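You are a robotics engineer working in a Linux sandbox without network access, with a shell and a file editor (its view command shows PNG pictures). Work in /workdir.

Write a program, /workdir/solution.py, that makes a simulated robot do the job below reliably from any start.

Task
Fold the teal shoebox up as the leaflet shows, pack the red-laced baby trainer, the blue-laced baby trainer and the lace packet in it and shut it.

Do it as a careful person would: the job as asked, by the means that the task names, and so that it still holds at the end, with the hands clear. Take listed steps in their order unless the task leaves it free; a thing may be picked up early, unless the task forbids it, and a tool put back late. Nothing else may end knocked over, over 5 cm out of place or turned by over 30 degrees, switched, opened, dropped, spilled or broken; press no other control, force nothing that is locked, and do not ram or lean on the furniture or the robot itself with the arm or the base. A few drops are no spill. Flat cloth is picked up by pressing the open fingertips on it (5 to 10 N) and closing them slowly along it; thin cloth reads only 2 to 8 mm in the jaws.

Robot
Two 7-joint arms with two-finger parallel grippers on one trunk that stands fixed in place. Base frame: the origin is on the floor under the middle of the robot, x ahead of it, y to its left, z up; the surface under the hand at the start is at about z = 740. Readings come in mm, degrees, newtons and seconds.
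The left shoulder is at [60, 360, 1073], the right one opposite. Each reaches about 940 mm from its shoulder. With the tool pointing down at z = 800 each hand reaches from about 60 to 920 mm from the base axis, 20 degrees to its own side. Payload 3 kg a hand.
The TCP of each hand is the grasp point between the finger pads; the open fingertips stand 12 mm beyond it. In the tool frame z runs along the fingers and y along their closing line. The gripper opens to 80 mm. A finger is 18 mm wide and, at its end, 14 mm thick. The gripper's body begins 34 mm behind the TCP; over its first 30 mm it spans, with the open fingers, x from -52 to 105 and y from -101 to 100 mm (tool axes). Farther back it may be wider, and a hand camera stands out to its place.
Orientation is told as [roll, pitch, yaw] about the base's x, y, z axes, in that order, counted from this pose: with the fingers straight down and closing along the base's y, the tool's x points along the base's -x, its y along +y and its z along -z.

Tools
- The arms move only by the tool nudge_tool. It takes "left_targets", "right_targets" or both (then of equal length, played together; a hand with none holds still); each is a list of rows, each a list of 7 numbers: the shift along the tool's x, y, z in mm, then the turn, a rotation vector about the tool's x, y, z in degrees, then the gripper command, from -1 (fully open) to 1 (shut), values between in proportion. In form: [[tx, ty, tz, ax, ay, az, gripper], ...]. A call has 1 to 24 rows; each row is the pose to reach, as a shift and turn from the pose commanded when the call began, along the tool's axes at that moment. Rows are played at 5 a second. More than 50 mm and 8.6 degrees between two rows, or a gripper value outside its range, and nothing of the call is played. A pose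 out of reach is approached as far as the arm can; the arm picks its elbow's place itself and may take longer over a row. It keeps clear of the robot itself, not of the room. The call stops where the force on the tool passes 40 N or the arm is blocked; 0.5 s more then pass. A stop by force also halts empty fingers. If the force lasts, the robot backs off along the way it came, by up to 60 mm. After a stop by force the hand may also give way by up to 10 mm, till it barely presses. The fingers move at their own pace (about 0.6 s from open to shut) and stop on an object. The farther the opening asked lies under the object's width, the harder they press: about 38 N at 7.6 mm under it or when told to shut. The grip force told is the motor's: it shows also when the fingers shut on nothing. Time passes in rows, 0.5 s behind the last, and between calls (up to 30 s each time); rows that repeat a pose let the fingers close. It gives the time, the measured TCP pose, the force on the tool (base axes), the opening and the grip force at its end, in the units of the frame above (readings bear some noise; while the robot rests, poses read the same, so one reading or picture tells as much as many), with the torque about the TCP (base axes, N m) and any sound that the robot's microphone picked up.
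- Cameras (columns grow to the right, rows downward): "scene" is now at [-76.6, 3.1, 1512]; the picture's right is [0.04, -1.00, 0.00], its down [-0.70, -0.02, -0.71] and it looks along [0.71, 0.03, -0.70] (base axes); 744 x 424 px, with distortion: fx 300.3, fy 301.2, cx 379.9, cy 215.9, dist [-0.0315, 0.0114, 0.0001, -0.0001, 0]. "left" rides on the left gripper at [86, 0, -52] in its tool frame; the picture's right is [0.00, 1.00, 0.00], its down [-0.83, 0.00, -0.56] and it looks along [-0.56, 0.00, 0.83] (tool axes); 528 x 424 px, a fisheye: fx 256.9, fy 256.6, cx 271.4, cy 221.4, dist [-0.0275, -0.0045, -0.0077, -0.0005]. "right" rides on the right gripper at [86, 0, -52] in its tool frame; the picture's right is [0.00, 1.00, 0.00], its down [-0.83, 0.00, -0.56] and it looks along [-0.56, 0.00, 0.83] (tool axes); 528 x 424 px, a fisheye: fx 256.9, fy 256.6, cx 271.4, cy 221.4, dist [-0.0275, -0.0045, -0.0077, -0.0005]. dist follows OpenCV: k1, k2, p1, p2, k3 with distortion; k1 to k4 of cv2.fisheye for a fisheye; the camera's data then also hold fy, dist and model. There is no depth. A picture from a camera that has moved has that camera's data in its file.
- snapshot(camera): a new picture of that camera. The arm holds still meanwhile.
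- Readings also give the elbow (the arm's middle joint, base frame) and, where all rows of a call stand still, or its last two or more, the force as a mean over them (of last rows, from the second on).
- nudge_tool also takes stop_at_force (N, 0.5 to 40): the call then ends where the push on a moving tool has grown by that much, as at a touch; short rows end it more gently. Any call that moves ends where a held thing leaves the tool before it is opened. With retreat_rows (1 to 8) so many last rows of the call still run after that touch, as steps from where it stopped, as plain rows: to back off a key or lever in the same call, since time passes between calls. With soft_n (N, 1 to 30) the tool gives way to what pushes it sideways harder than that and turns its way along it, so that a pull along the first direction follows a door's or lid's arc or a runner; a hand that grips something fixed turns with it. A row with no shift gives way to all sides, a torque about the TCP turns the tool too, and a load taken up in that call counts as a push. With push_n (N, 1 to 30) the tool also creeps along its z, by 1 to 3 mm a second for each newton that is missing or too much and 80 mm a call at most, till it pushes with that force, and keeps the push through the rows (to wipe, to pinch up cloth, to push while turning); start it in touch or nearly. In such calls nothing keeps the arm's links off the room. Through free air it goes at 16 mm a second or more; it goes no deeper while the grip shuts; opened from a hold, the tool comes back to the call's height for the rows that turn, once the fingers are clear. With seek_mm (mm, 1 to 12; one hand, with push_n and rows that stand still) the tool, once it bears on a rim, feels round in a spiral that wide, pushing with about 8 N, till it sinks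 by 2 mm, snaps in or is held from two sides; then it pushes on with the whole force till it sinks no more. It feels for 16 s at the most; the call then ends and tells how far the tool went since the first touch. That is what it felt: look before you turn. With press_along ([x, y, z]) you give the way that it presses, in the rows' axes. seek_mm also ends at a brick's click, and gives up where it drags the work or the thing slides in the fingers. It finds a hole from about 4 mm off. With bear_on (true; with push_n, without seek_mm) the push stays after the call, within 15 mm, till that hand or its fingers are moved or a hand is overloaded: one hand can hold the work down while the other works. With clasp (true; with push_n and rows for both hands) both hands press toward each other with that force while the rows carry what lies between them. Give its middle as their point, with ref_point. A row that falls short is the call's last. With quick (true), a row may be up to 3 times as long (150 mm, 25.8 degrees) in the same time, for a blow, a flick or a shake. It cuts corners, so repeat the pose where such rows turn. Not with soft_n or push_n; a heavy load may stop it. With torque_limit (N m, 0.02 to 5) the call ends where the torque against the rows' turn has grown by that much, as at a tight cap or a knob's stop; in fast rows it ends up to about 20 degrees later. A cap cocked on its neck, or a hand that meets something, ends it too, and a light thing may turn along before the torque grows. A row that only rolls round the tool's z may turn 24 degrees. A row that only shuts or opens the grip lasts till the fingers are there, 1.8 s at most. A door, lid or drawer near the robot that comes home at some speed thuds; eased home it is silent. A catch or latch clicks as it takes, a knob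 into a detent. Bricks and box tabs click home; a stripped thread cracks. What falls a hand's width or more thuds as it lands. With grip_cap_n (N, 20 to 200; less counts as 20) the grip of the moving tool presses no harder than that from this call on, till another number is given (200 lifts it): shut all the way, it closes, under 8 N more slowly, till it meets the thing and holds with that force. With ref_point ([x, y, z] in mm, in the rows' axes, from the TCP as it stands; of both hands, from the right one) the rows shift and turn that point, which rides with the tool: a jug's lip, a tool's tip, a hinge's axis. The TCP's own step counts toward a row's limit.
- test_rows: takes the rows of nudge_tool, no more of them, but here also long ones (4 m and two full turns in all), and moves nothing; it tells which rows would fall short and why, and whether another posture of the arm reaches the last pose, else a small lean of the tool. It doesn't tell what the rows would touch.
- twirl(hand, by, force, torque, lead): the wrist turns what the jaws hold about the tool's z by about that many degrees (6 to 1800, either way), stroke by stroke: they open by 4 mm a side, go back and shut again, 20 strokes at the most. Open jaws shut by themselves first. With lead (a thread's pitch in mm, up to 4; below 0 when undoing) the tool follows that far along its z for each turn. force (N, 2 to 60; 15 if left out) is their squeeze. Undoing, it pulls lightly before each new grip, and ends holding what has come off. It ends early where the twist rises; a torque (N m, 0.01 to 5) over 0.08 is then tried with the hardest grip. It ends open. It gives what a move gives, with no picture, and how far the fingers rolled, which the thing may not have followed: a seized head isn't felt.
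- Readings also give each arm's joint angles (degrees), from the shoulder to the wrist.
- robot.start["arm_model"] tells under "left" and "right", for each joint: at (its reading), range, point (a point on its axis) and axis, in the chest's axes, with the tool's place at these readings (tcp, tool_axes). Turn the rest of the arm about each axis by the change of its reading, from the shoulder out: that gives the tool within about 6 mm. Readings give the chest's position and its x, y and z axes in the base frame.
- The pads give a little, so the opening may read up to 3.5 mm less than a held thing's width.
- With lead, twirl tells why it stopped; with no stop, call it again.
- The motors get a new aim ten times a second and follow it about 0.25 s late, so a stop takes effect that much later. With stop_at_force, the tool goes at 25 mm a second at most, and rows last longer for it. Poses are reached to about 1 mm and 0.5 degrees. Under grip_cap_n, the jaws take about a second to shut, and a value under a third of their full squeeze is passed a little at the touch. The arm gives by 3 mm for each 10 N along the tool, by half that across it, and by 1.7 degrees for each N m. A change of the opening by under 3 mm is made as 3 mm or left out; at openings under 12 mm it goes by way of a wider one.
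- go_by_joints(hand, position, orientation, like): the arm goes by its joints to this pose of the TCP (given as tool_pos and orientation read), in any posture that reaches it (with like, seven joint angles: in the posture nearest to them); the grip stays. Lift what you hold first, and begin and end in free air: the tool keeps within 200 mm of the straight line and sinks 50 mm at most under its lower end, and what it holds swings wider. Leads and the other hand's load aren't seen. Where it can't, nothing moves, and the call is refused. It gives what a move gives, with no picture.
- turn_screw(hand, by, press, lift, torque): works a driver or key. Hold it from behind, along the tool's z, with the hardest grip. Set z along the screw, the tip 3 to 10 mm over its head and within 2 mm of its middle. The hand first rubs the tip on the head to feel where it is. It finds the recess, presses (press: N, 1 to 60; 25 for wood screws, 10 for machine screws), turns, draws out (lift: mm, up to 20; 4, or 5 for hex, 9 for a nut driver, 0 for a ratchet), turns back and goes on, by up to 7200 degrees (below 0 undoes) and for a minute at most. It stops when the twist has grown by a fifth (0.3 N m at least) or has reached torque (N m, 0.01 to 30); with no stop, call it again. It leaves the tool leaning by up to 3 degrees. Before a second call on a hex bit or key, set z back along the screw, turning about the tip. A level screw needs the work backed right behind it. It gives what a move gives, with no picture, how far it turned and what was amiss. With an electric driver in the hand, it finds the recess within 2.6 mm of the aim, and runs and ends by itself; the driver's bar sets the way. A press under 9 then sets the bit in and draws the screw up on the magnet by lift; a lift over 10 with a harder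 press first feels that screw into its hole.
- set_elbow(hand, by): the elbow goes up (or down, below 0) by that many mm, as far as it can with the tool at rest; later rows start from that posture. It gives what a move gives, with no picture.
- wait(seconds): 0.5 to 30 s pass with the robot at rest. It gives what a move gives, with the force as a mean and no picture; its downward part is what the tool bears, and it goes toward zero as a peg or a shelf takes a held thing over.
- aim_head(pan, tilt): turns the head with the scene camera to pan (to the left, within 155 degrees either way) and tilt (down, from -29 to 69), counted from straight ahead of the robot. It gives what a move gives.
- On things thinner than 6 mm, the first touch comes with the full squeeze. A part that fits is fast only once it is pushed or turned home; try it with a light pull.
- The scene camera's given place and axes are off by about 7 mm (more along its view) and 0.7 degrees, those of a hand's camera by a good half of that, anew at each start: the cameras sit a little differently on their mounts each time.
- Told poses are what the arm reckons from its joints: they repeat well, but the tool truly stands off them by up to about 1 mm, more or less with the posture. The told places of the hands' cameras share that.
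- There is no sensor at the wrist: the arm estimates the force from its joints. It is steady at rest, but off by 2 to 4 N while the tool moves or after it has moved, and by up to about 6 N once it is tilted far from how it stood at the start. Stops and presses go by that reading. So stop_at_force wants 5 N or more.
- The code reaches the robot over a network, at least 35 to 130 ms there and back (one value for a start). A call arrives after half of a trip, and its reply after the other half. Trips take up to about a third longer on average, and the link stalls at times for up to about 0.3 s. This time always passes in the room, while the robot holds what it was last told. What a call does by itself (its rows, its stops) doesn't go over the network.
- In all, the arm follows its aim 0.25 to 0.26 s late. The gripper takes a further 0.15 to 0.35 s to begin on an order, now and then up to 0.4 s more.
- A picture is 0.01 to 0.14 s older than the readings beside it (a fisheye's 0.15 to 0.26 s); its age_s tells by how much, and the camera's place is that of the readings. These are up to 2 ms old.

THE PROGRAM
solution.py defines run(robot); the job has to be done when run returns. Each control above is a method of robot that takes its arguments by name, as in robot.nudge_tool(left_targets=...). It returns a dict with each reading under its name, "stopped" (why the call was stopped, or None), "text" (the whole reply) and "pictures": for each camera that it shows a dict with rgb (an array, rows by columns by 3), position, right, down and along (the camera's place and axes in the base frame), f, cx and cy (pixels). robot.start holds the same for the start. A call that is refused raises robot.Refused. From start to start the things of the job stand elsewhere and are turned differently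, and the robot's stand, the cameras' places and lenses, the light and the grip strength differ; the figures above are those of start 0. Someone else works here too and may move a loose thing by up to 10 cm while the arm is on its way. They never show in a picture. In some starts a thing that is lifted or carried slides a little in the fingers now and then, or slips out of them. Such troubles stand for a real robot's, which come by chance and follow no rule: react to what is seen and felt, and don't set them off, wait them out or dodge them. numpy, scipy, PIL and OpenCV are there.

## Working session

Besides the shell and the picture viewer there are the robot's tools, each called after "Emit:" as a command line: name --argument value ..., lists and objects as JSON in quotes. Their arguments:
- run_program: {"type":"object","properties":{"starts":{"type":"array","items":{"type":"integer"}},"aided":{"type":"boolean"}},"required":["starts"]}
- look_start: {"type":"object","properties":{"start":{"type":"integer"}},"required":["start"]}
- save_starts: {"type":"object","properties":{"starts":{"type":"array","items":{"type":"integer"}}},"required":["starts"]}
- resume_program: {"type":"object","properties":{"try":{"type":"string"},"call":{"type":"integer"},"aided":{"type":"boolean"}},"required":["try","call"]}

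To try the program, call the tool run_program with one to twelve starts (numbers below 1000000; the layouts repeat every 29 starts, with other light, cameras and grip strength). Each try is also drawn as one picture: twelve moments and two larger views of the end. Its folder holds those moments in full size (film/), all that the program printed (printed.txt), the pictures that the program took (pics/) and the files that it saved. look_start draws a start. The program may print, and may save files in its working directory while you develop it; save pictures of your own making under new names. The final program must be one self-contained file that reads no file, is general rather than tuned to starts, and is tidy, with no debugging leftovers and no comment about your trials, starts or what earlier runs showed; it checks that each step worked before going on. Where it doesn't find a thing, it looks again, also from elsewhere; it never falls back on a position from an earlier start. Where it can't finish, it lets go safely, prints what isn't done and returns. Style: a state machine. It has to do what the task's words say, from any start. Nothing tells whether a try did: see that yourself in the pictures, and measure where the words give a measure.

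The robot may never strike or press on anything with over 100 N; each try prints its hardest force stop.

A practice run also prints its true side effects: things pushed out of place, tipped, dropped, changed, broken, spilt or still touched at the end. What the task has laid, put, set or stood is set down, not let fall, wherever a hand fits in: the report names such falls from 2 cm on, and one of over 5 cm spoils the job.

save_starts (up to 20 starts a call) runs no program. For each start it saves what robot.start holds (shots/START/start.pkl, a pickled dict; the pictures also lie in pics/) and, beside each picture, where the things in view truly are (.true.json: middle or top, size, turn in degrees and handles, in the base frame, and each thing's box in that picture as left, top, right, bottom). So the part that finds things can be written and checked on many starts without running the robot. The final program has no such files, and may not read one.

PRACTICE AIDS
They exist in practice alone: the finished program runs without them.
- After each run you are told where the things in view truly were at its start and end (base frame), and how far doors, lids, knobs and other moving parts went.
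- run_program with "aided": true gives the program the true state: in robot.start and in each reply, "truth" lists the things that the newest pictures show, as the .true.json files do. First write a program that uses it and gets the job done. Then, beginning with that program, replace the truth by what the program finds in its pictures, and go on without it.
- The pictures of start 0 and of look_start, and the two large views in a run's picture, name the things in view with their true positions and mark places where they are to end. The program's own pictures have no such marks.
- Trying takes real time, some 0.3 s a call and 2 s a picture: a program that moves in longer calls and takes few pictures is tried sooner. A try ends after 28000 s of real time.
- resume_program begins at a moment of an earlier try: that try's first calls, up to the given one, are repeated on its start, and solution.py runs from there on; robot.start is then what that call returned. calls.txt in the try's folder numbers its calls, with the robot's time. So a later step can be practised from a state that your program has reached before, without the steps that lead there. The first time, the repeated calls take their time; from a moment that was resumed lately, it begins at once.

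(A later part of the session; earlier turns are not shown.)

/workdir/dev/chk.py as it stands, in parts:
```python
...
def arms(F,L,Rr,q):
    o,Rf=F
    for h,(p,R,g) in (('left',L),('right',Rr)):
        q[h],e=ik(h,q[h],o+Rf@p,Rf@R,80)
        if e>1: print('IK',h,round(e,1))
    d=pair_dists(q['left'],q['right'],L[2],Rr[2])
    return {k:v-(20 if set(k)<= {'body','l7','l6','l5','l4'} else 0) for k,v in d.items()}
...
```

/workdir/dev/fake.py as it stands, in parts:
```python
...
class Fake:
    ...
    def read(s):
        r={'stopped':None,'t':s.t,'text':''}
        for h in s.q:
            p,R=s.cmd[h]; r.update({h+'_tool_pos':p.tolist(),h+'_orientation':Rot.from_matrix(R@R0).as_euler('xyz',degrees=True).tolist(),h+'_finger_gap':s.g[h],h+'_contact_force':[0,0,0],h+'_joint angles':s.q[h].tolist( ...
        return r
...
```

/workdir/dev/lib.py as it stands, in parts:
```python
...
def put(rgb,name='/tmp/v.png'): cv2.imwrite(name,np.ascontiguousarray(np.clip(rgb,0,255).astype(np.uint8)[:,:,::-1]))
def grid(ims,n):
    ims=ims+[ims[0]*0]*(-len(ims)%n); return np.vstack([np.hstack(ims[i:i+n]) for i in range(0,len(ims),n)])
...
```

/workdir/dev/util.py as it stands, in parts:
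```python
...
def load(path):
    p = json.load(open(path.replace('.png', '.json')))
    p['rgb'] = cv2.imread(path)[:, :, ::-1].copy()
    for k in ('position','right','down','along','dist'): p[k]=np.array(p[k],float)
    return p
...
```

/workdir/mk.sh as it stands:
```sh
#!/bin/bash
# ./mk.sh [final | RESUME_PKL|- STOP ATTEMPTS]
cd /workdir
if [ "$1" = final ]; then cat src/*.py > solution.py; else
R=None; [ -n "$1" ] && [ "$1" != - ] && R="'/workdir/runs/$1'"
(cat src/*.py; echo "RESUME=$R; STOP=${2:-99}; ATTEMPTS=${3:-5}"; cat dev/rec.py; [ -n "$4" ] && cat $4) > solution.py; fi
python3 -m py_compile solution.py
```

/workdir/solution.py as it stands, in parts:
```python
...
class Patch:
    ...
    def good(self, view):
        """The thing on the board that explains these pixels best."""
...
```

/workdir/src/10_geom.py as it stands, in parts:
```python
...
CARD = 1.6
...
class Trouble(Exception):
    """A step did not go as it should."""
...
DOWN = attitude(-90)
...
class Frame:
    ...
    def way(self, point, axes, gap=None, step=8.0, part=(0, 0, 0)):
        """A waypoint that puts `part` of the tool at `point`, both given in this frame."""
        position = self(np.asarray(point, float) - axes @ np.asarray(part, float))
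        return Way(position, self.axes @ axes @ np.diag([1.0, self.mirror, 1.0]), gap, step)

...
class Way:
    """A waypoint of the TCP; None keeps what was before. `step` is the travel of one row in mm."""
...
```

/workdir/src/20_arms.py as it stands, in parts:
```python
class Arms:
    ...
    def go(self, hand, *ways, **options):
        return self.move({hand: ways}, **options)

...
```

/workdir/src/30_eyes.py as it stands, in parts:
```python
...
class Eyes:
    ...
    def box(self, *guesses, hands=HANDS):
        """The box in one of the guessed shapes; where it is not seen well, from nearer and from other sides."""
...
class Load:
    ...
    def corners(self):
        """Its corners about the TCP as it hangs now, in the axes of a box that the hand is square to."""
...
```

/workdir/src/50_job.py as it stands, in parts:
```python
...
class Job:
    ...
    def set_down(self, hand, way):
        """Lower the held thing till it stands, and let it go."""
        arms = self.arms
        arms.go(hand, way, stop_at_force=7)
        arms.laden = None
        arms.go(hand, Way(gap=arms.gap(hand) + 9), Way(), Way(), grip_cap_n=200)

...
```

```bash
cd /workdir && cat src/40_moves.py
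```

```text
DRAG_SPOTS = [(176, 0), (-176, 0), (40, -84), (-40, -84), (30, 248), (-30, 248),
              (101, 175), (-101, 175), (108, -80), (-108, -80)]
BESIDE = (240, -40, 200)


class Moves:
    """The hands' moves on the box. Points are given in its frame, mirrored for the left hand where they use side()."""

    def __init__(self, arms):
        self.arms = arms

    def press(self, hand, box, point, axes, posture, gap=0.0):
        """Hold the card down with the fingertips."""
        arms, point = self.arms, np.array([*point, CARD])
        arms.swing(hand, box.touch(point + 110 * UP, axes, -UP, gap, 40), posture)
        arms.go(hand, box.touch(point + 6 * UP, axes, -UP, gap, 22), box.touch(point - 3 * UP, axes, -UP, gap, 4))
        self.bear(hand, 25)

    def bear(self, hand, force):
        """Sink the hand, which is about in touch, till it bears down with that force."""
        arms = self.arms
        for _ in range(4):
            lacking = force - arms.force(hand)[2]
            if abs(lacking) < 3:
                return
            arms.go(hand, arms.shift(hand, -UP * np.clip(lacking / 4.5, -3, 3.5)))

    def let_go(self, hand, box, away):
        arms = self.arms
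        arms.go(hand, arms.shift(hand, 12 * UP), arms.shift(hand, box.axes @ away, 35))

    def stand_aside(self, hand, *places):
        """Take the raised hand out to its own side of those places."""
        outward = 1 if hand == "left" else -1
        x, y, _ = self.arms.aim[hand][0]
        y = outward * max(outward * y, *(outward * place.origin[1] + 250 for place in places))
        self.arms.go(hand, Way(np.array([x, y, BOARD + 265])))

    def stroke(self, box, goal, edge):
        """One drag of the flat blank toward `goal`, with a fingertip of each hand pressed on it."""
        arms = self.arms
        spots = [box((u, v, 0)) for u, v in DRAG_SPOTS]
        twist, travel = wrap(goal.yaw - box.yaw), goal(HUB) - box(HUB)

        def slide(point, share):
            """The blank follows the fingertips by about 72 %."""
            arm = point - box(HUB)
            return (turn(UP, twist * share) @ arm - arm + travel * share) / 0.72

        share = min(1.0, 65 / max(np.linalg.norm(slide(point, 0.1)) * 10 for point in spots))
        spots = [p for p in spots if min(edge.local(p + k * slide(p, share))[0] for k in (0, 0.9)) > 15]
        ends = {"left": max(spots, key=lambda p: p[1]), "right": min(spots, key=lambda p: p[1])}
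        drags = {hand: slide(point, share) for hand, point in ends.items()}
        facing = {"left": attitude(145, -35, 4), "right": attitude(215, 35, 4)}
        starts = {hand: ends[hand] - 0.15 * drags[hand] + CARD * UP - facing[hand] @ foremost(facing[hand], -UP)
                  for hand in HANDS}
        rows = np.ceil(max(map(np.linalg.norm, drags.values())) / 7)
        try:
            arms.move({hand: [Way(starts[hand] + 70 * UP, facing[hand], 0), Way(starts[hand] + 6 * UP, step=20),
                              Way(starts[hand] - 2.5 * UP, step=3)] for hand in HANDS})
            arms.move({hand: [arms.shift(hand, drags[hand], np.linalg.norm(drags[hand]) / rows + 0.01), Way()]
                       for hand in HANDS})
        except Trouble as trouble:
            print(f"A stroke ends early: {trouble}.")
        arms.move({hand: [arms.shift(hand, 12 * UP, 4), arms.shift(hand, 210 * UP, 45, 80), Way()] for hand in HANDS})
        arms.resync()

    def fold_front(self, box):
        """Hook the front wall's end, which juts over the table's edge, and bend the wall well past upright."""
        arms = self.arms
        hook, push = attitude(-90, -90, 30), attitude(-90, -90, 25)
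        under = (0, 0.7, 0.7)
        arms.swing("right", box.touch((-80, -130, 70), hook, under), (25, 0, 0, 158, 82, 24, -136))
        self.press("left", box, (25, 20), attitude(70, 70, 24), (-20, 45, 55, 128, -30, 22, -60))

        def along(angle):
            point, normal = spot({"front": angle}, "front", -66, -100)
            return box.touch(point, blend(hook, push, (angle - 50) / 40), normal)

        lift = [box.touch(spot({"front": angle}, "front", -80, -113)[0] + (0, 7, -12), hook, under, step=6)
                for angle in range(0, 61, 10)]
        arms.go("right", box.touch((-80, -130, 10), hook, under, step=25), box.touch((-80, -130, -17), hook, under),
                box.touch((-80, -106, -17), hook, under, step=5), *lift, *map(along, (*range(70, 121, 10), 125)))
        arms.go("right", *map(along, range(115, 59, -10)), box.touch((-66, -115, 40), push, (0, 1, 0)),
                box.way((0, -170, 150), push, step=30))
        self.let_go("left", box, (40, 150, 150))

    def fold_back(self, box):
        """Hook the tuck's jutting corner, swing the lid over and bend the back wall till it stays upright."""
        arms = self.arms

        def at(u, v, w, lean, step=10.0):
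            return box.touch((u, v, w), attitude(90, 90, lean), (0, -0.7, 0.7), step=step)

        def along(angle):
            point, normal = spot({"back": angle}, "back", np.interp(angle, (95, 130), (50, 20)), 102)
            return box.touch(point, attitude(90, 90, np.interp(angle, (95, 120), (42, 25))), normal)

        arms.swing("left", at(-73, 295, 70, 30, 40), (11, -3, 0, 163, 67, 30, -139))
        self.press("right", box, (186, 0), attitude(0, 0, 20), (7, 49, 27, 80, -11, 72, -146), gap=60)
        arms.go("left", at(-73, 292, 10, 30, 25), at(-73, 292, -17, 30), at(-73, 266, -17, 30, 5), at(-73, 263, 15, 35, 6),
                at(-68, 250, 45, 52))
        arms.go("left", at(-35, 243, 62, 50), at(0, 235, 76, 55), at(55, 212, 98, 65), at(55, 182, 108, 69),
                at(55, 146, 112, 70), at(55, 100, 90, 63), at(55, 72, 66, 52), along(95),
                *map(along, (*range(105, 146, 10), 152)))
        for _ in range(6):
            above = arms.position("left")[2] - along(160).position[2]
            if above < 0.7 or arms.force("left")[2] > 28:
                break
            arms.go("left", arms.shift("left", -UP * min(3, 1.5 * above)))
        arms.go("left", *map(along, range(150, 89, -10)), at(50, 95, 52, 45), at(50, 160, 130, 30, 30),
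                at(50, 230, 220, 10, 40))
        self.let_go("right", box, (30, -120, 200))

    @staticmethod
    def holding(box, hand, lift=0.0, gap=0.0, step=8.0, out=0.0, roll=0.0):
        """The pose in which that hand pinches the front wall near its own end; `roll` tips the box over that end."""
        tip, pivot = turn((0, 1, 0), roll), np.array([85.5, 0, 0])
        point = pivot + tip @ (np.array([55, -56 - out, 43 + lift]) - pivot)
        return box.side(hand).way(point, tip @ attitude(0, 0, 26), gap, step)

    def pinch_front(self, hand, box):
        arms = self.arms
        posture = (30, 30, 0, 120, 15, 48, -160) if box.yaw > -45 else (35, 10, -8, 143, 62, 30, -100)
        arms.swing(hand, self.holding(box, hand, 90, 60, 40, 45), posture)
        arms.go(hand, self.holding(box, hand, 35, 60, 25, 18), self.holding(box, hand, -4, 60, 10, 14),
                self.holding(box, hand, 0, 14, 3, 1), self.holding(box, hand), Way(), Way(), grip_cap_n=200)
        if not 0.6 < arms.gap(hand) < 6:
            raise Trouble("the front wall is not between the fingers")

    def leave_front(self, hand, box):
        self.arms.go(hand, self.holding(box, hand, 0, 56, 8, 10), Way(), self.holding(box, hand, 40, 56, 15, 16),
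                     box.side(hand).way((200, -90, 190), attitude(0), 56, 40))

    def carry(self, box, goal):
        """Slide the box by its front wall."""
        travel, twist = goal.origin - box.origin, wrap(goal.yaw - box.yaw)
        self.stand_aside("left", box, goal)
        self.pinch_front("right", box)
        self.arms.go("right", *(self.holding(Frame(box.origin + travel * min(1, 2 * share), box.yaw + twist * share),
                                             "right", step=14) for share in np.linspace(0, 1, 13)[1:]))
        self.leave_front("right", goal)

    def slide(self, hand, box, goal):
        """Slide the folded box by the top of a side wall, over what is packed in it."""
        def at(frame, w, gap, step):
            return frame.side(hand).way((83, -20, w), DOWN, gap, step)

        self.stand_aside(OTHER[hand], box, goal)
        self.arms.go(hand, box.side(hand).way((200, -40, 265), DOWN, step=40), box.side(hand).way((200, -40, 110), DOWN, 30, 40),
                     at(box, 85, 30, 25), at(box, 53, 30, 10), at(box, 53, 0, 10), Way(), Way(), grip_cap_n=200)
        self.arms.go(hand, at(goal, 53, 0, 10), Way(), Way(gap=30), Way(), at(goal, 85, 30, 12),
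                     goal.side(hand).way(BESIDE, DOWN, step=40))

    def fold_ears(self, hand, box):
        """Sweep the back ear round with one finger; sweep the front ear round and squeeze it on its wall."""
        arms, side, holder = self.arms, box.side(hand), OTHER[hand]

        def tip(u, v, w, camera, lean, gap, step=8.0, toward=0):
            return side.way((u, v, w), attitude(camera, toward, lean), gap, step, (0, -gap / 2, TIP))

        arms.swing(hand, tip(200, 88, 110, 0, 32, 80, toward=-18), (-5, 15, 12, 135, 58, 40, -125))
        self.press(holder, box.side(holder), (184, 0), attitude(0, 0, 6), (0, 20, 25, 128, -10, 30, -65), gap=60)
        arms.go(hand, tip(175, 88, 36, 0, 32, 80, 25, -18), tip(128, 86, 30, 0, 32, 80, 10, -18),
                tip(129, 70, 15, 0, 29, 80), tip(127, 46, 14, 0, 29, 80), tip(117, 30, 15, -10, 29, 60))
        arms.go(hand, tip(105, 21, 17, -40, 26, 50), tip(92, 19, 20, -70, 18, 50), tip(74, 20, 22, -85, 8, 50),
                tip(56, 29, 21, -90, 0, 50), tip(49, 46, 21, -90, 0, 50))
        arms.go(hand, tip(46, 26, 22, -90, 0, 50), tip(42, 6, 26, -90, 0, 50), tip(45, -20, 85, -90, 0, 50, 20),
                tip(120, -80, 90, -40, 15, 70, 30), tip(134, -115, 75, 0, 30, 70, 30), tip(132, -112, 18, 0, 30, 70, 20),
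                tip(126, -56, 18, 0, 30, 70))
        arms.go(hand, tip(114, -38, 18, 0, 30, 70), tip(96, -28, 22, 0, 25, 70), tip(77, -26, 26, 0, 18, 55),
                tip(60, -31, 27, 0, 12, 45))
        arms.go(hand, tip(56, -42, 26, 0, 12, 28, 4), tip(55, -52, 24, 0, 12, 14, 4), tip(55, -56, 24, 0, 12, 6, 3), Way())
        arms.go(hand, tip(54, -45, 24, 0, 12, 50), Way(), tip(50, -45, 85, 0, 12, 50, 15), tip(200, -40, 170, 0, 20, 50, 40))
        self.let_go(holder, box.side(holder), (40, -30, 170))

    def right_back_wall(self, hand, box):
        """Stand the back wall up by pushing the lid's wing from behind."""
        arms, side = self.arms, box.side(hand)

        def tip(u, v, w, step=10.0):
            return side.way((u, v, w), attitude(0, 0, 33), 0, step, (0, 0, TIP))

        arms.swing(hand, tip(200, 160, 130), (-5, 15, 12, 135, 58, 40, -125))
        arms.go(hand, tip(112, 150, 108, 20), tip(112, 110, 115), tip(112, 52, 116))
        arms.go(hand, tip(112, 115, 116), tip(200, 115, 130, 25))

    def roll_side(self, hand, box):
        """With the box tipped by the other hand, hook the side flap, raise it and roll it over the ears."""
        arms, side, holder = self.arms, box.side(hand), OTHER[hand]

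        def lower(u, w, step=8.0):
            return side.way((u, 0, w), attitude(-90, 0, 35), 80, step, (0, -40, TIP))

        def upper(u, w, step=8.0):
            return side.way((u, 0, w), attitude(-90, 0, 25), 48, step, (0, 24 + FINGER, TIP))

        def over(outer, inner, lean, gap, step=8.0):
            point, normal = spot({"Rout": outer, "Rtop": inner / 2, "Rin": inner / 2}, "Rin", 185.7, 0)
            return side.touch(point, attitude(-90, 0, lean), normal, gap, step, 1)

        arms.swing(hand, lower(270, 130), (-20, 12, 38, 143, 48, 34, -42))
        arms.go(holder, self.holding(box, holder, roll=10, step=2))
        arms.go(hand, lower(228, 50, 25), lower(222, 23), lower(190, 23))
        arms.move({holder: [self.holding(box, holder, step=1)], hand: [lower(184, 27, 1.5)]})
        arms.go(hand, lower(172, 48), lower(155, 66), lower(120, 88), lower(79, 90), lower(52, 78))
        arms.go(hand, lower(79, 92, 15), lower(120, 92, 15), lower(160, 92, 15), lower(185, 125, 20),
                upper(185, 130, 25), upper(175, 75, 20))
        arms.go(hand, upper(135, 82), over(60, 38, 25, 48), over(75, 50, 25, 48), over(90, 70, 25, 48))
        arms.go(hand, over(91, 90, 25, 48), over(91, 110, 22, 46), over(90, 125, 17, 40, 3), over(90, 140, 12, 32, 3))

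    def lock_side(self, hand, box):
        """Close the jaws to the double wall's thickness, so that its tabs meet their slots, and press it home with the palm."""
        arms, side = self.arms, box.side(hand)
        arms.clicks = 0
        arms.go(hand, side.way((76, 0, 36), attitude(-90, 0, 8), 26, 2), side.way((76, 0, 30), attitude(-90, 0, 6), 26, 2),
                Way(), side.way((80, 0, 29), attitude(-90, 0, 3), 18, 5), grip_cap_n=200)
        for gap, hardest in ((7.5, 16), (7, 16), (8, 16), (7.5, 27), (6.5, 22), (8.5, 22), (7, 27)):
            arms.go(hand, side.way((83, 0, 29), DOWN, 14, 4), Way(gap=gap), Way(), Way())
            for _ in range(3):
                if arms.gap(hand) > 10:
                    arms.go(hand, arms.shift(hand, 2 * UP, gap=0), Way(), Way())
            try:
                arms.go(hand, side.way((83, 0, 25), DOWN, step=1.5))
                for force in range(6, hardest + 1, 5):
                    if arms.clicks < 2:
                        self.bear(hand, force)
            except Trouble as trouble:
                print(f"A push on the wall ends early: {trouble}.")
            arms.go(hand, side.way((83, 0, 25), DOWN, step=4), Way(gap=16), Way())
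            if arms.clicks >= 2:
                arms.go(hand, side.way((83, 0, 90), DOWN, 24, 15), side.way(BESIDE, attitude(-60), step=40))
                return
        raise Trouble("the tabs have not clicked")

    def spread_trainers(self, hand, box):
        """Make room for the packet by opening the jaws between the trainers."""
        arms, side = self.arms, box.side(hand)
        arms.go(hand, side.way((200, -40, 265), DOWN, 0, 40), side.way((200, -40, 110), DOWN, 0, 40),
                box.way((0, -12, 110), DOWN, 0, 30), box.way((0, -12, 55), DOWN, 0, 15), grip_cap_n=200)
        if arms.go(hand, box.way((0, -12, 31), DOWN, 0, 4), stop_at_force=10):
            raise Trouble("there is no room between the trainers")
        arms.go(hand, *(Way(gap=gap) for gap in range(8, 41, 4)), Way(), Way(), Way(gap=25), Way())
        arms.go(hand, box.way((0, -12, 110), DOWN, step=14), side.way(BESIDE, DOWN, step=40))

    def pinch_tuck(self, hand, box):
        arms, side, axes = self.arms, box.side(hand), attitude(0, 0, 12)
        top = spot(box.folds, "tuck", 0, 264)[0]
        arms.swing(hand, side.way((15, top[1], 270), axes, 70), (25, 5, -5, 135, 10, 45, -60))
        arms.go(hand, side.way(top, axes, 70, 15), side.way((0, 56, 208), axes, 0, 3), Way(), Way(), Way(), grip_cap_n=200)
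        if not 0.6 < arms.gap(hand) < 6:
            raise Trouble("the tuck is not between the fingers")

    def leave_tuck(self, hand):
        arms = self.arms
        arms.go(hand, Way(gap=70), Way(), arms.shift(hand, 60 * UP, 20))

    def fold_wing(self, hand, box):
        """Sweep the wing round with one finger and squeeze it flat on the lid. The hand keeps its hold."""
        arms, side, axes = self.arms, box.side(hand), attitude(0, 0, 70)

        def along(angle, gap=80):
            point, normal = spot({"back": 90, "Rwing": angle}, "Rwing", 78.5 + np.interp(angle, (90, 150), (38, 34)), 165)
            return side.touch(point, axes, normal, gap, 10, 1)

        arms.go(hand, side.way((240, 90, 265), attitude(0), step=40))
        arms.swing(hand, side.way((210, 130, 150), axes, 80), (-20, 35, 35, 120, 70, 70, -120))
        arms.go(hand, side.way((125, 130, 112), axes, 80, 25), *map(along, range(0, 151, 15)))
        arms.go(hand, along(158, 50), side.way((58, 58, 112), axes, 22, 5), side.way((56, 55, 112), axes, 0, 3),
                Way(), Way(), Way(), grip_cap_n=200)
        if not 3 < arms.gap(hand) < 12:
            raise Trouble("the wing is not folded")

    def leave_wing(self, hand, box):
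        side, axes = box.side(hand), attitude(0, 0, 70)
        self.arms.go(hand, side.way((58, 40, 112), axes, 60, 5), side.way((75, 30, 118), axes, 80, 8),
                     side.way((130, 30, 135), axes, 80, 15), side.way((230, 30, 200), attitude(0, 0, 35), 80, 35))

    def fold_tuck(self, hand, box):
        """Sweep the tuck forward with the front finger and take the lid's ridge between the jaws."""
        arms, side, axes = self.arms, box.side(hand), attitude(0)

        def along(angle, gap=80):
            point, normal = spot({"back": 90, "tuck": angle}, "tuck", 10, 262.5)
            return side.touch(point, axes, normal, gap, 10, 1)

        arms.swing(hand, side.way((40, 135, 270), axes, 80), (25, 5, -5, 135, 10, 45, -60))
        arms.go(hand, side.way((10, 130, 218), axes, 80, 25), *map(along, (*range(0, 91, 15), 100)),
                along(100, 65), along(100, 50), Way())

    def shut_lid(self, hand, box):
        """Carry the lid down by its ridge, let the tuck go once its edge is inside the front wall, and press it home."""
        arms, side, axes = self.arms, box.side(hand), attitude(0)

        def astride(lid, gap):
            ridge = spot({"back": 90, "lid": lid}, "lid", 10, 222.5)[0]
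            behind, ahead = np.tan(np.radians(lid)), np.tan(np.radians(65 - lid))
            depth = (gap - 3) / (behind + ahead)
            return side.way(ridge + (0, depth * (behind - ahead) / 2, TIP + 1 - depth), axes, gap)

        def pressing(lid, gap, step=4.0):
            return side.way(spot({"back": 90, "lid": lid}, "lid", 10, 163, CARD)[0], axes, gap, step, (0, -gap / 2, TIP))

        arms.go(hand, astride(3, 44), *(astride(lid, 40) for lid in (8, 15, 22, 30, 38)), astride(44, 46), astride(50, 52),
                pressing(55, 55))
        arms.go(hand, pressing(61, 55), pressing(67, 55))
        arms.go(hand, pressing(67, 60), pressing(67, 65), pressing(68, 70), Way())
        arms.go(hand, *(pressing(lid, 70) for lid in (74, 80, 85)), pressing(89, 70, 2))
        self.bear(hand, 12)
        arms.go(hand, arms.shift(hand, 15 * UP), side.way((150, -20, 220), axes, 80, 35))

    def withdraw(self):
        """Draw the hands back along their fingers and raise them; one that pinches the card goes last."""
        arms = self.arms
        arms.resync()
        for hand in sorted(HANDS, key=lambda hand: 0.6 < arms.gap(hand) < 6):
            if arms.position(hand)[2] < BOARD + 250:
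                gap = 70 if 0.6 < arms.gap(hand) < 20 else arms.gap(hand)
                arms.go(hand, Way(gap=gap), Way(), Way(), arms.shift(hand, -70 * arms.axes(hand)[:, 2], 12))
                x, y, z = arms.aim[hand][0]
                outward = 60 if hand == "left" else -60
                arms.go(hand, Way(np.array([x, y + outward / 2, max(z, BOARD + 130)]), step=20),
                        Way(np.array([max(x, 420), y + outward, BOARD + 265]), step=30))
```

```bash
cd /workdir && cat src/50_job.py src/60_run.py dev/rec.py dev/lib.py dev/trace.py
```

```text
SIDE = {"left": "L", "right": "R"}
GRIP = -20          # the goods are taken this far behind their middle
ACROSS = {RED: -36, BLUE: 36, PACKET: 0}


class Job:
    """The states of the job. Each acts on the box as last seen, and ends with a look that checks its work."""

    def __init__(self, robot):
        self.arms = Arms(robot)
        self.eyes = Eyes(robot, self.arms)
        self.moves = Moves(self.arms)
        self.box = None
        self.goods = []

    def look(self, at=None, likely=(), **folds):
        """Find the box, expected `at` a place and with `likely` angles, and check that the creases named are folded so."""
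        at = at or self.box
        before = Box(at.origin, at.yaw, self.box.folds)
        self.box = self.eyes.box(*([before.changed(**dict(likely), **folds)] if folds else []), before)
        for name, angle in folds.items():
            if self.box.folds.get(name, 0) < angle - 25:
                raise Trouble(f"the crease '{name}' is not folded far enough")

    def spots(self, aheads, asides):
        """Places for the box with its front to the robot, the preferred ones first."""
        edge = self.eyes.edge
        return [Frame(edge((ahead, aside, 0)), edge.yaw - 90) for aside in asides for ahead in aheads]

    def roomy(self, places, low, high, clear):
        """The first place whose rectangle from `low` to `high` is `clear` mm off the goods, else the roomiest."""
        points = np.vstack([good.points() for good in self.goods] or [np.full(3, 1e4)])

        def room(place):
            beyond = np.maximum(np.array(low) - place.local(points)[:, :2], place.local(points)[:, :2] - high)
            return min(clear, (np.linalg.norm(np.maximum(beyond, 0), axis=1) + np.minimum(beyond.max(1), 0)).min())

        return max(places, key=room)

    def at(self, goal, near, straight):
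        return np.linalg.norm(self.box.origin - goal.origin) < near and abs(wrap(self.box.yaw - goal.yaw)) < straight

    def bring(self, goal, near=18, straight=5):
        """Carry the box by its front wall, unless it stands there already."""
        if not self.at(goal, near, straight):
            if not -125 < wrap(self.box.yaw) < 25:
                raise Trouble("the box's front wall is out of reach")
            self.moves.carry(self.box, goal)
            self.look(goal)
            if not self.at(goal, near, straight):
                raise Trouble("the box has not come along")

    def drag(self, goal_for, near, straight):
        """Drag the flat blank stroke by stroke, with a look after each."""
        for _ in range(25):
            goal = goal_for(self.box)
            if np.linalg.norm(goal(HUB) - self.box(HUB)) < near and abs(wrap(goal.yaw - self.box.yaw)) < straight:
                return
            self.moves.stroke(self.box, goal, self.eyes.edge)
            views = [self.eyes.view(hand) for hand in HANDS]
            self.box = self.eyes.best([self.box.centred(views)], views)
        raise Trouble("the blank does not follow the fingertips")

    def over_edge(self):
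        """The place where the blank's left side juts over the table's edge, so that a finger gets under it."""
        return Frame(self.eyes.edge((32, -30, 0)), self.eyes.edge.yaw)

    def survey(self):
        self.box = self.eyes.survey()
        self.goods = self.eyes.goods()
        self.look()

    def front_wall(self):
        goal = self.over_edge()
        if abs(wrap(self.box.yaw - goal.yaw)) > 12:
            hub = self.roomy(self.spots((135, 120, 105), (0, -25, 25, -50, 50)), (0, 0), (0, 0), 245).origin

            def about(yaw):
                return Frame(hub - turn(UP, yaw) @ HUB, yaw)

            self.drag(lambda now: about(now.yaw), 25, 180)
            self.drag(lambda now: about(goal.yaw), 40, 8)
        self.drag(lambda now: goal, 3.5, 1.2)
        self.look()
        if not self.at(goal, 8, 2.5):
            raise Trouble("the blank is not at the table's edge")
        self.moves.fold_front(self.box)
        self.look(front=65)

    def back_wall(self):
        self.bring(self.over_edge(), 7, 2.5)
        self.moves.fold_back(self.box)
        self.look(likely=dict(lid=2, tuck=4, Lbe=-12, Rbe=-12), back=84)

    def ears(self, hand):
        self.bring(self.roomy(self.spots((105, 90), (100, 75, 50, 25)), (-205, -130), (205, 120), 10))
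        self.moves.fold_ears(hand, self.box)
        self.look(likely=dict(front=60, back=65), **{SIDE[hand] + "fe": 88, SIDE[hand] + "be": 86})

    def side_wall(self, hand):
        asides = (100, 75, 50) if hand == "right" else (-40, -20)
        places = self.spots((105, 90), asides)
        if self.at(places[0], 55, 5) and hand == "right":
            places.insert(0, self.box)
        self.bring(self.roomy(places, (-250, -62), (250 if hand == "right" else 100, 62), 10))
        self.moves.pinch_front(OTHER[hand], self.box)
        if self.box.folds["back"] < 86 and hand == "right":
            self.moves.right_back_wall(hand, self.box)
        self.moves.roll_side(hand, self.box)
        self.moves.lock_side(hand, self.box)
        self.moves.leave_front(OTHER[hand], self.box)
        self.look(front=90, back=89, **{SIDE[hand] + name: 90 for name in ("fe", "be", "out", "top", "in")})

    def outside(self, good):
        return np.any(abs(self.box.local(good.origin)[:2]) > (85, 56))

    def find(self, name):
        """The thing of that name on the board, looked for from several sides."""
        for lookout in ((290, 150, -90), (140, 80, -90), (330, 260, -90), (200, 200, 60)):
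            self.goods = [good for good in self.eyes.goods(*lookout) if self.outside(good)]
            for wanted in (name,) if name == PACKET else (name, None):
                for good in self.goods:
                    if good.name == wanted:
                        return Good(name, good.origin, good.yaw, good.roll)
        raise Trouble(f"the {name} is not to be seen")

    def make_room(self, good):
        """Slide the box so that the hand, turned any way over the thing, clears the upright lid."""
        self.goods, others = [good], self.goods
        edge = self.eyes.edge.local(self.box.origin)
        places = [self.box] * int(65 < edge[0] < 150 and abs(edge[1]) < 110 and abs(wrap(self.box.yaw + 90)) < 10)
        goal = self.roomy(places + self.spots((105, 80, 130), (0, 35, -35, 70, -70, 100, -100)), (-127, -40), (127, 60), 105)
        self.goods = others
        if goal is not self.box:
            self.moves.slide("left" if self.box.local(good.origin)[0] > 0 else "right", self.box, goal)
            self.look(goal)

    def over(self, hand, good, height):
        """Waypoints that turn the hand over the thing, its camera on the side of the grip, or as near so as it can."""
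        ends = (0, 180) if good.name == PACKET else (0,)
        for askew in (0, 8, -8, 16, -16, 24, -24):
            for end in sorted(ends, key=lambda end: abs(wrap(good.yaw + end + 90))):
                turned = Good(good.name, good.origin, good.yaw + end, good.roll)
                ways = self.arms.turning(hand, turned.way((0, GRIP, height), attitude(askew - 90), 60, 30))
                if ways:
                    return turned, ways
        raise Trouble(f"the {good.name} is out of reach")

    def take(self, hand, good):
        """Come down on the thing in steps, looking anew at each, and grip it."""
        arms, heights = self.arms, [265, 120, 62]
        for _ in range(8):
            good, ways = self.over(hand, good, heights[0])
            arms.go(hand, *ways, Way())
            seen = good if heights[0] == 265 else self.eyes.again(hand, good)
            if seen is None:
                raise Trouble(f"the {good.name} is no longer where it was")
            steady = np.linalg.norm(seen.origin - good.origin) < 12
            good = Good(good.name, seen.origin, seen.yaw, seen.roll)
            if steady and len(heights) == 1:
                break
            if not steady:
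                arms.go(hand, Way(np.array([*arms.aim[hand][0][:2], BOARD + 120]), step=25))
                if np.linalg.norm(np.maximum(abs(self.box.local(good.origin)[:2] - (0, 10)) - (127, 50), 0)) < 125:
                    raise Trouble(f"the {good.name} has come too near the box")
            heights = heights[1:] if steady else [120, 62]
        else:
            raise Trouble(f"the {good.name} does not stay in its place")
        height = 21 if good.name == PACKET or good.roll else 28.5
        good, ways = self.over(hand, good, 62)
        grip = Way(ways[-1].position - (62 - height) * UP, ways[-1].axes, step=5)
        if arms.go(hand, *ways, grip, stop_at_force=9):
            raise Trouble(f"the fingers have met the {good.name} too early")
        arms.go(hand, Way(gap=0), grip_cap_n=20)
        if not 12 < arms.gap(hand) < 46:
            raise Trouble(f"the {good.name} is not between the fingers")
        arms.laden = hand
        return Load(self.eyes, hand, good, good.way((0, GRIP, height), DOWN))

    def stage(self, hand):
        """A free spot on the board beside the box."""
        side = self.box.side(hand)
        places = [Frame(side((u, v, 0)), side.yaw) for u in (265, 320) for v in (-10, 60, 130)]
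        return self.roomy(places, (-48, -60), (48, 60), 8)

    def set_down(self, hand, way):
        """Lower the held thing till it stands, and let it go."""
        arms = self.arms
        arms.go(hand, way, stop_at_force=7)
        arms.laden = None
        arms.go(hand, Way(gap=arms.gap(hand) + 9), Way(), Way(), grip_cap_n=200)

    def put_in(self, load):
        """Carry the thing, low over the board and round the lid, into the box."""
        arms, box, hand, side = self.arms, self.box, load.hand, self.box.side(load.hand)
        across, carried = ACROSS[load.good.name], arms.aim[hand][0][2] - BOARD + 24
        arms.go(hand, arms.shift(hand, 24 * UP, 8))
        if side.local(arms.aim[hand][0])[1] > 130:
            arms.go(hand, Way(side((265, 130, carried)), step=25))
        route = arms.turning(hand, side.way((265, -30, carried), DOWN, 0, 25))
        if not route:
            raise Trouble(f"the {load.good.name} cannot be turned toward the box")
        arms.go(hand, *route, Way())
        over = 67 - load.corners()[:, 2].min()
        arms.go(hand, side.way((170, GRIP, over), DOWN, 0, 20), box.way((across, GRIP, over), DOWN, 0, 20))
        corners = load.corners()
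        along = 2.5 - (corners[:, 1].min() + corners[:, 1].max()) / 2
        stands = max(29, CARD - corners[:, 2].min())
        if arms.go(hand, box.way((across, along, over), DOWN, 0, 4), box.way((across, along, stands + 8), DOWN, 0, 5),
                   stop_at_force=7):
            raise Trouble(f"the {load.good.name} does not go down into the box")
        load.corners()
        self.set_down(hand, box.way((across, along, max(28, load.sag + 28)), DOWN, 0, 3))
        arms.go(hand, box.way((across, along, 110), DOWN, step=14), box.way((0, -10, 130), DOWN, 80, 20), Way())

    def pack(self, name):
        good = self.find(name)
        self.make_room(good)
        hand = "left" if self.box.local(good.origin)[0] < 0 else "right"
        self.moves.stand_aside(OTHER[hand], self.box)
        self.goods = [other for other in self.goods if np.linalg.norm(other.origin - good.origin) > 1]
        self.put_in(self.take(hand, good))
        packed = self.eyes.packed(hand, self.box)
        self.arms.go(hand, self.box.side(hand).way(BESIDE, DOWN, step=40))
        self.look()
        if name not in packed:
            raise Trouble(f"the {name} is not in the box")

    def spread(self):
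        self.moves.stand_aside("left", self.box)
        self.moves.spread_trainers("right", self.box)
        self.look()

    def lid(self):
        moves = self.moves
        goal = self.spots((105,), (0,))[0]
        if not self.at(goal, 45, 8):
            moves.slide("right", self.box, goal)
            self.look(goal)
        moves.stand_aside("left", self.box)
        moves.pinch_tuck("right", self.box)
        moves.fold_wing("left", self.box)
        moves.leave_tuck("right")
        moves.fold_wing("right", self.box)
        moves.leave_wing("right", self.box)
        self.box = self.eyes.box(self.box.changed(Lwing=172, Rwing=92), hands=("right",))
        moves.fold_tuck("right", self.box)
        moves.leave_wing("left", self.box)
        moves.shut_lid("right", self.box)
        self.box = self.box.changed(Lwing=90, Rwing=90, lid=50, tuck=75)
        self.look(lid=89, tuck=90)

    def let_go(self):
        """Set down what a hand still holds, and take both hands out of the way."""
        arms, hand = self.arms, self.arms.laden
        arms.resync()
        arms.laden = None
        if hand and arms.gap(hand) > 8:
            if abs(self.box.local(arms.position(hand))[0]) < 200 and arms.position(hand)[2] > BOARD + 30:
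                stage = self.stage(hand)
                arms.go(hand, Way(np.array([*arms.position(hand)[:2], BOARD + 150]), step=12),
                        self.box.side(hand).way((240, GRIP, 150), DOWN, step=25), stage.way((0, GRIP, 100), DOWN, step=20))
            self.set_down(hand, Way(np.array([*arms.aim[hand][0][:2], BOARD + 19]), step=5))
        self.moves.withdraw()


STATES = [
    ("find the blank", Job.survey),
    ("raise the front wall", Job.front_wall),
    ("raise the back wall", Job.back_wall),
    ("fold the left ears in", lambda job: job.ears("left")),
    ("fold the right ears in", lambda job: job.ears("right")),
    ("roll and lock the right wall", lambda job: job.side_wall("right")),
    ("roll and lock the left wall", lambda job: job.side_wall("left")),
    ("pack the red-laced trainer", lambda job: job.pack(RED)),
    ("pack the blue-laced trainer", lambda job: job.pack(BLUE)),
    ("make room between the trainers", Job.spread),
    ("pack the lace packet", lambda job: job.pack(PACKET)),
    ("fold the wings in and shut the lid", Job.lid),
]
ATTEMPTS = 5


def run(robot):
    job = Job(robot)
    state = failures = 0
    while state < len(STATES) and failures < ATTEMPTS:
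        name, act = STATES[state]
        try:
            if failures:
                job.let_go()
                if job.box:
                    job.look()
            act(job)
            state, failures = state + 1, 0
        except (Trouble, robot.Refused) as trouble:
            print(f"Trying to {name}: {trouble}.")
            failures += 1
    if state == len(STATES):
        print("The box is folded, packed and shut.")
        return
    try:
        job.let_go()
    except (Trouble, robot.Refused) as trouble:
        print(f"Letting go: {trouble}.")
    print("Not done: " + "; ".join(name for name, _ in STATES[state:]) + ".")


# ---- dev layer
import pickle, os
_S={'teal shoebox ':'', 'left ':'L','right ':'R','front ear':'fe','back ear':'be','lid wing':'wing','outer wall':'out','inner wall':'in','wall top':'top',' wall':'',' flap':''}
def short(n):
    for a,b in _S.items(): n=n.replace(a,b)
    return n
GN={RED:'red-laced baby trainer',BLUE:'blue-laced baby trainer',PACKET:'lace packet'}
_LOG=open('log.txt','w')
class Spy:
    def __init__(s,r,first=None,n=0):
        s._r=r; s.start=dict(r.start); s.n=n; s.rec=[]; s.T={}; s.tag=''; s.last=r.start; s.fmax=0
        if first: s.start['arm_model']=first['arm_model']; s.start['pictures']=first['pictures']
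    def __getattr__(s,n):
        f=getattr(s._r,n)
        if n=='Refused': return f
        def g(*a,**k):
            s.n+=1
            try: o=f(*a,**k)
            except s._r.Refused as e:
                print('   REFUSED',s.n,n,str(e)[:150]); raise
            if n=='snapshot':
                p=dict(o['pictures'][k['camera']]); p['rgb']=cv2.imencode('.png',p['rgb'])[1]
                T={t['name']:t for t in o.get('truth',[])}; s.T.update({a:dict(b,n=s.n) for a,b in T.items()})
                s.rec.append(dict(n=s.n,tag=s.tag,hand=k['camera'],pic=p,T=T,reading={a:b for a,b in s.last.items() if a not in('pictures','truth','text')}))
            else:
                s.last=o; b=getattr(s,'job',None); b=b and b.box
                if b: _LOG.write(f"{s.n} {n[:5]} t{o['t']:.0f} "+' '.join(f"{h[0]}{b.local(o[h+'_tool_pos']).round().astype(int).tolist()}F{np.round(o[h+'_contact_force']).astype(int).tolist()}g{o[h+'_finger_gap']:.1f}".replace(' ','') for h in HANDS if n!='nudge_tool' or h+'_targets' in k or np.abs(o[h+'_contact_force']).max()>6)+(' STOP' if o['stopped'] else '')+'\n'); _LOG.flush()
            for l in o.get('text','').split('\n'):
                if l.strip() and not l.startswith(('t:','left','right','chest','head','scene','truth','taken','stops so far')): print('   TEXT',s.n,l[:110])
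            return o
        return g
    def fresh(s,k=3): return {a:b for a,b in s.T.items() if b['n']>s.n-k}
def _wrap(cls,name,after):
    f=getattr(cls,name)
    def g(s,*a,**k):
        o=f(s,*a,**k); after(s,o,*a,**k); return o
    setattr(cls,name,g)
def _box(s,b,*a,**k):
    T=s.robot.fresh(); t=T.get('teal shoebox'); F={short(n):x['now'] for n,x in T.items() if 'now' in x}
    s.robot.rec[-1]['box']=(b.origin,b.yaw,b.folds)
    print('  box',s.robot.n,b.origin[:2].round(),round(b.yaw,1),('err',(b.origin[:2]-t['centre'][:2]).round(1).tolist(),round(wrap(b.yaw-t['yaw']),1)) if t else '','m%.3f'%_M[0],
          ' '.join(f"{n}={v:.0f}"+(f"/{F[n]:.0f}" if n in F else '') for n,v in b.folds.items() if v!=90 or abs(F.get(n,90)-90)>7))
_M=[0]
_best=Eyes.best
def _best2(guesses,views):
    b=_best(guesses,views); _M[0]=b.misfit(views); return b
Eyes.best=staticmethod(_best2)
_wrap(Eyes,'box',_box)
def _good(s,g,*a,**k):
    for g in (g if isinstance(g,list) else [g]):
        if g is None: print('  good None'); continue
        t=s.robot.fresh().get(GN.get(g.name))
        print('  good',s.robot.n,str(g.name)[:4],g.origin[:2].round(),round(g.yaw),g.roll,'m%.1f'%g.misfit,('err',g.local([*t['centre']])[:2].round(1).tolist(),round(wrap(g.yaw-t['yaw'],180)),t['tilt']) if t else '')
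_wrap(Eyes,'again',_good); _wrap(Eyes,'goods',_good)
_corners=Load.corners
def _held(s):
    try: return _corners(s)
    finally:
        r=s.eyes.robot; A=s.eyes.arms; t=r.fresh(1).get(GN[s.good.name]); r.rec[-1]['held']=s.good.name
        if hasattr(s,'sag'):
            c=s.slid(s.hull,s.sag,s.tilt)@DOWN.T
            print('  held',r.n,'mid %.1f sag %.1f tilt %.1f'%((c[:,1].min()+c[:,1].max())/2,s.sag,s.tilt),'bias',s.bias.round().tolist(),'gap',A.gap(s.hand),('true',((np.array(t['centre'])-A.position(s.hand))@A.axes(s.hand)@DOWN.T).round(1).tolist(),t['tilt']) if t else '')
Load.corners=_held
def _packed(s,o,hand,box):
    T=s.robot.fresh(1)
    print('  packed',o,[(n[:4],box.local(t['centre']).round().astype(int).tolist(),round(wrap(t['yaw']-box.yaw)),t['tilt']) for n,t in T.items() if n in GN.values() and abs(box.local(t['centre'])[0])<120])
_wrap(Eyes,'packed',_packed)
_stroke=Moves.stroke; _K=[0]; _L=[]
def _stroke2(s,box,goal,edge):
    _K[0]+=1; _L.append((box(HUB)[:2].round().astype(int).tolist(),round(box.yaw))); return _stroke(s,box,goal,edge)
Moves.stroke=_stroke2
def _state(i,name,act):
    def g(job):
        r=job.eyes.robot; r.job=job; r.tag=name; job.arms.wait(); e=job.eyes
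        pickle.dump(dict(i=i,n=r.n,first={k:r.start[k] for k in('arm_model','pictures')},mounts=e.mounts,edge=e.edge and (e.edge.origin,e.edge.yaw),box=job.box and (job.box.origin,job.box.yaw,job.box.folds),goods=[(x.name,x.origin,x.yaw,x.roll) for x in job.goods]),open(f'state_{r.n}.pkl','wb'))
        print('==',i,name,'call',r.n,'t%.0f'%job.arms.reading['t'],'strokes %d %s'%(_K[0],_L) if i==2 else '',('edge',e.edge.origin[0].round(1),round(e.edge.yaw,1),[(t['centre'][0]-220,t['yaw']+90) for t in [r.T.get('packing kit board')] if t],[m.round(1).tolist() for m in e.mounts.values()]) if i==1 else '')
        try: act(job)
        except Trouble:
            A=job.arms; print('  TROUBLE at',r.n,*[(h[0],job.box and job.box.local(A.position(h)).round().tolist(),A.force(h).round().tolist(),A.gap(h),np.round(A.reading[h+'_joint angles']).astype(int).tolist()) for h in HANDS]); raise
        if i==STOP: raise SystemExit
    return name,g
STATES[:]=[_state(i,*s) for i,s in enumerate(STATES)]
_run=run; _init=Job.__init__
def run(robot):
    D=pickle.load(open(RESUME,'rb')) if RESUME else None
    spy=Spy(robot,D and D['first'],D['n'] if D else 0)
    if D:
        del STATES[:D['i']]
        def init(job,r):
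            _init(job,r); e=job.eyes; e.mounts.update(D['mounts']); e.edge=Frame(*D['edge']); job.box=Box(*D['box']); job.goods=[Good(*x) for x in D['goods']]
            job.arms.opening={h:80 if job.arms.gap(h)>78 else job.arms.gap(h) for h in HANDS}
        Job.__init__=init
    try: _run(spy)
    except SystemExit: pass
    finally: pickle.dump(spy.rec,open('rec.pkl','wb'))
import glob,pickle,json,time,sys
exec(''.join(open(f).read() for f in sorted(glob.glob('/workdir/src/*.py'))))
def shot(s):
    st=pickle.load(open(f'/workdir/shots/{s}/start.pkl','rb')); T={}
    for c in('scene','left','right'): T.update({t['name']:t for t in json.load(open(f'/workdir/shots/{s}/pics/000_{c}.true.json'))['things']})
    return st,T
def put(rgb,name='/tmp/v.png'): cv2.imwrite(name,np.ascontiguousarray(np.clip(rgb,0,255).astype(np.uint8)[:,:,::-1]))
def grid(ims,n):
    ims=ims+[ims[0]*0]*(-len(ims)%n); return np.vstack([np.hstack(ims[i:i+n]) for i in range(0,len(ims),n)])
def startview(st,h):
    p=st['pictures'][h]; return View(p,np.zeros(6),View(p,np.zeros(6)).balance())
def tell(job,tag='',cams=('scene','right','left'),names=None):
    r=job.eyes.robot._r; T={}
    for c in cams: T.update({t['name']:t for t in r.snapshot(camera=c).get('truth',[])})
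    b=T.get('teal shoebox'); A=job.arms
    print('>>',tag,(job.box.local(b['centre'])[:2].round().tolist(),round(wrap(b['yaw']-job.box.yaw)),b['tilt']) if b else None,' '.join(f"{short(n)}={t['now']:.1f}" for n,t in sorted(T.items()) if 'now' in t and abs(t['now'])>3 and (not names or short(n) in names)),
          *[f"|{h[0]}{job.box.local(A.position(h)).round().astype(int).tolist()}F{A.force(h).round().astype(int).tolist()}g{A.gap(h):.1f}".replace(' ','') for h in HANDS],'clicks',A.clicks)
    return T
def setup(robot,n,box=None,opening=None):
    D=pickle.load(open(RESUME,'rb')); spy=Spy(robot,D['first'],n); job=Job(spy); e=job.eyes
    e.mounts.update(D['mounts']); e.edge=Frame(*D['edge']); job.box=Box(*D['box']); job.goods=[Good(*x) for x in D['goods']]
    if box: job.box=Box(box[:2],box[2],job.box.folds)
    if opening: job.arms.opening=dict(zip(HANDS,opening))
    return job
def traced(job,**k):
    mv=job.arms.move
    def f(*a,**o):
        try: return mv(*a,**o)
        finally: tell(job,job.eyes.robot.n,**k)
    job.arms.move=f
```

```bash
cd /workdir && cat runs/065_start5/printed.txt | tail -30; python3 - <<'E'
exec(open('dev/lib.py').read())
R=pickle.load(open('runs/065_start5/rec.pkl','rb'))
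ims=[]
for r in R:
    print(r['n'],r['hand'],r.get('held'))
    if r['n']>=296 and r['n']<=309:
        im=cv2.imdecode(r['pic']['rgb'],1).copy(); cv2.putText(im,str(r['n']),(5,20),0,0.7,(255,255,255),2); ims.append(im)
put(grid(ims[-4:],2))
E
```

```text
== 7 pack the red-laced trainer call 286 t527  
  good 292 lace [ 514. -221.] 96 0 m0.5 ('err', [-0.9, -0.6], 0, 0)
  good 292 blue [ 665. -201.] 75 0 m0.5 ('err', [-0.9, 0.6], 2, 0)
  good 292 red- [647. 290.] 141 0 m0.6 ('err', [-1.0, -0.5], -2, 0)
  good 296 red- [648. 291.] 142 0 m0.7 ('err', [-0.6, 0.9], -1, 0)
  good 298 red- [649. 291.] 142 0 m0.8 ('err', [-0.1, 1.5], -1, 0)
  held 305 mid 20.4 sag 0.6 tilt -0.3 bias [1.0, -10.0] gap 23.6 ('true', [0.3, 21.2, -7.9], 1)
  held 307 mid 20.8 sag -0.0 tilt -1.5 bias [1.0, -10.0] gap 23.6 ('true', [-0.3, 21.3, -8.3], 0)
  held 309 mid 20.8 sag -0.0 tilt -1.5 bias [1.0, -10.0] gap 23.6 ('true', [-0.0, 21.1, -8.2], 0)
  TROUBLE at 309 ('l', [-36.0, -19.0, 38.0], [1.0, -1.0, 1.0], 23.6, [66, 32, -22, 124, 26, 27, 23]) ('r', [249.0, 51.0, 265.0], [-1.0, -0.0, -1.0], 80.0, [12, -6, -4, 135, -1, 51, 9])
Trying to pack the red-laced trainer: the red-laced trainer does not sit right in the fingers.
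   TEXT 311 stopped in row 17 (left hand): the force on the tool changed by as much as was asked; the commanded pose now l
Not done: pack the red-laced trainer; pack the blue-laced trainer; make room between the trainers; pack the lace packet; fold the wings in and shut the lid.
291 left None
292 right None
296 left None
298 left None
301 left None
305 left red-laced trainer
307 left red-laced trainer
309 left red-laced trainer
```

View /tmp/v.png

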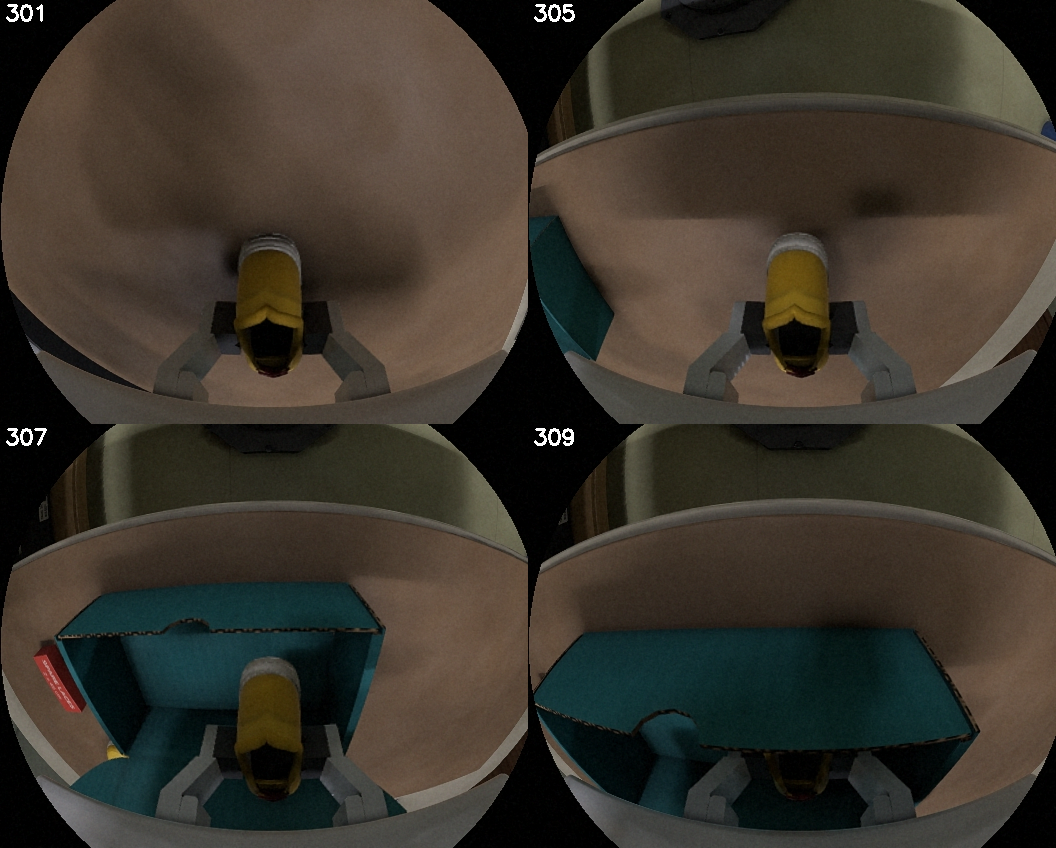

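```bash
cd /workdir && python3 - <<'E'
p='src/50_job.py'; s=open(p).read()
old=s[s.index("        stands = max(29, CARD"):s.index("        arms.go(hand, box.way((across, along, 110), DOWN, step=14)")]
new='''        sole = corners[:, 2].min()
        if arms.go(hand, box.way((across, along, over), DOWN, 0, 4), box.way((across, along, 49 - sole), DOWN, 0, 4),
                   Way(), stop_at_force=7):
            raise Trouble(f"the {load.good.name} does not go down into the box")
        load.corners()
        self.set_down(hand, box.way((across, along, max(28, CARD - sole - 1)), DOWN, 0, 4))
'''
s=s.replace(old,new); open(p,'w').write(s)
E
./mk.sh 064_start5/state_285.pkl 99 1
```

```text
(no output)
```

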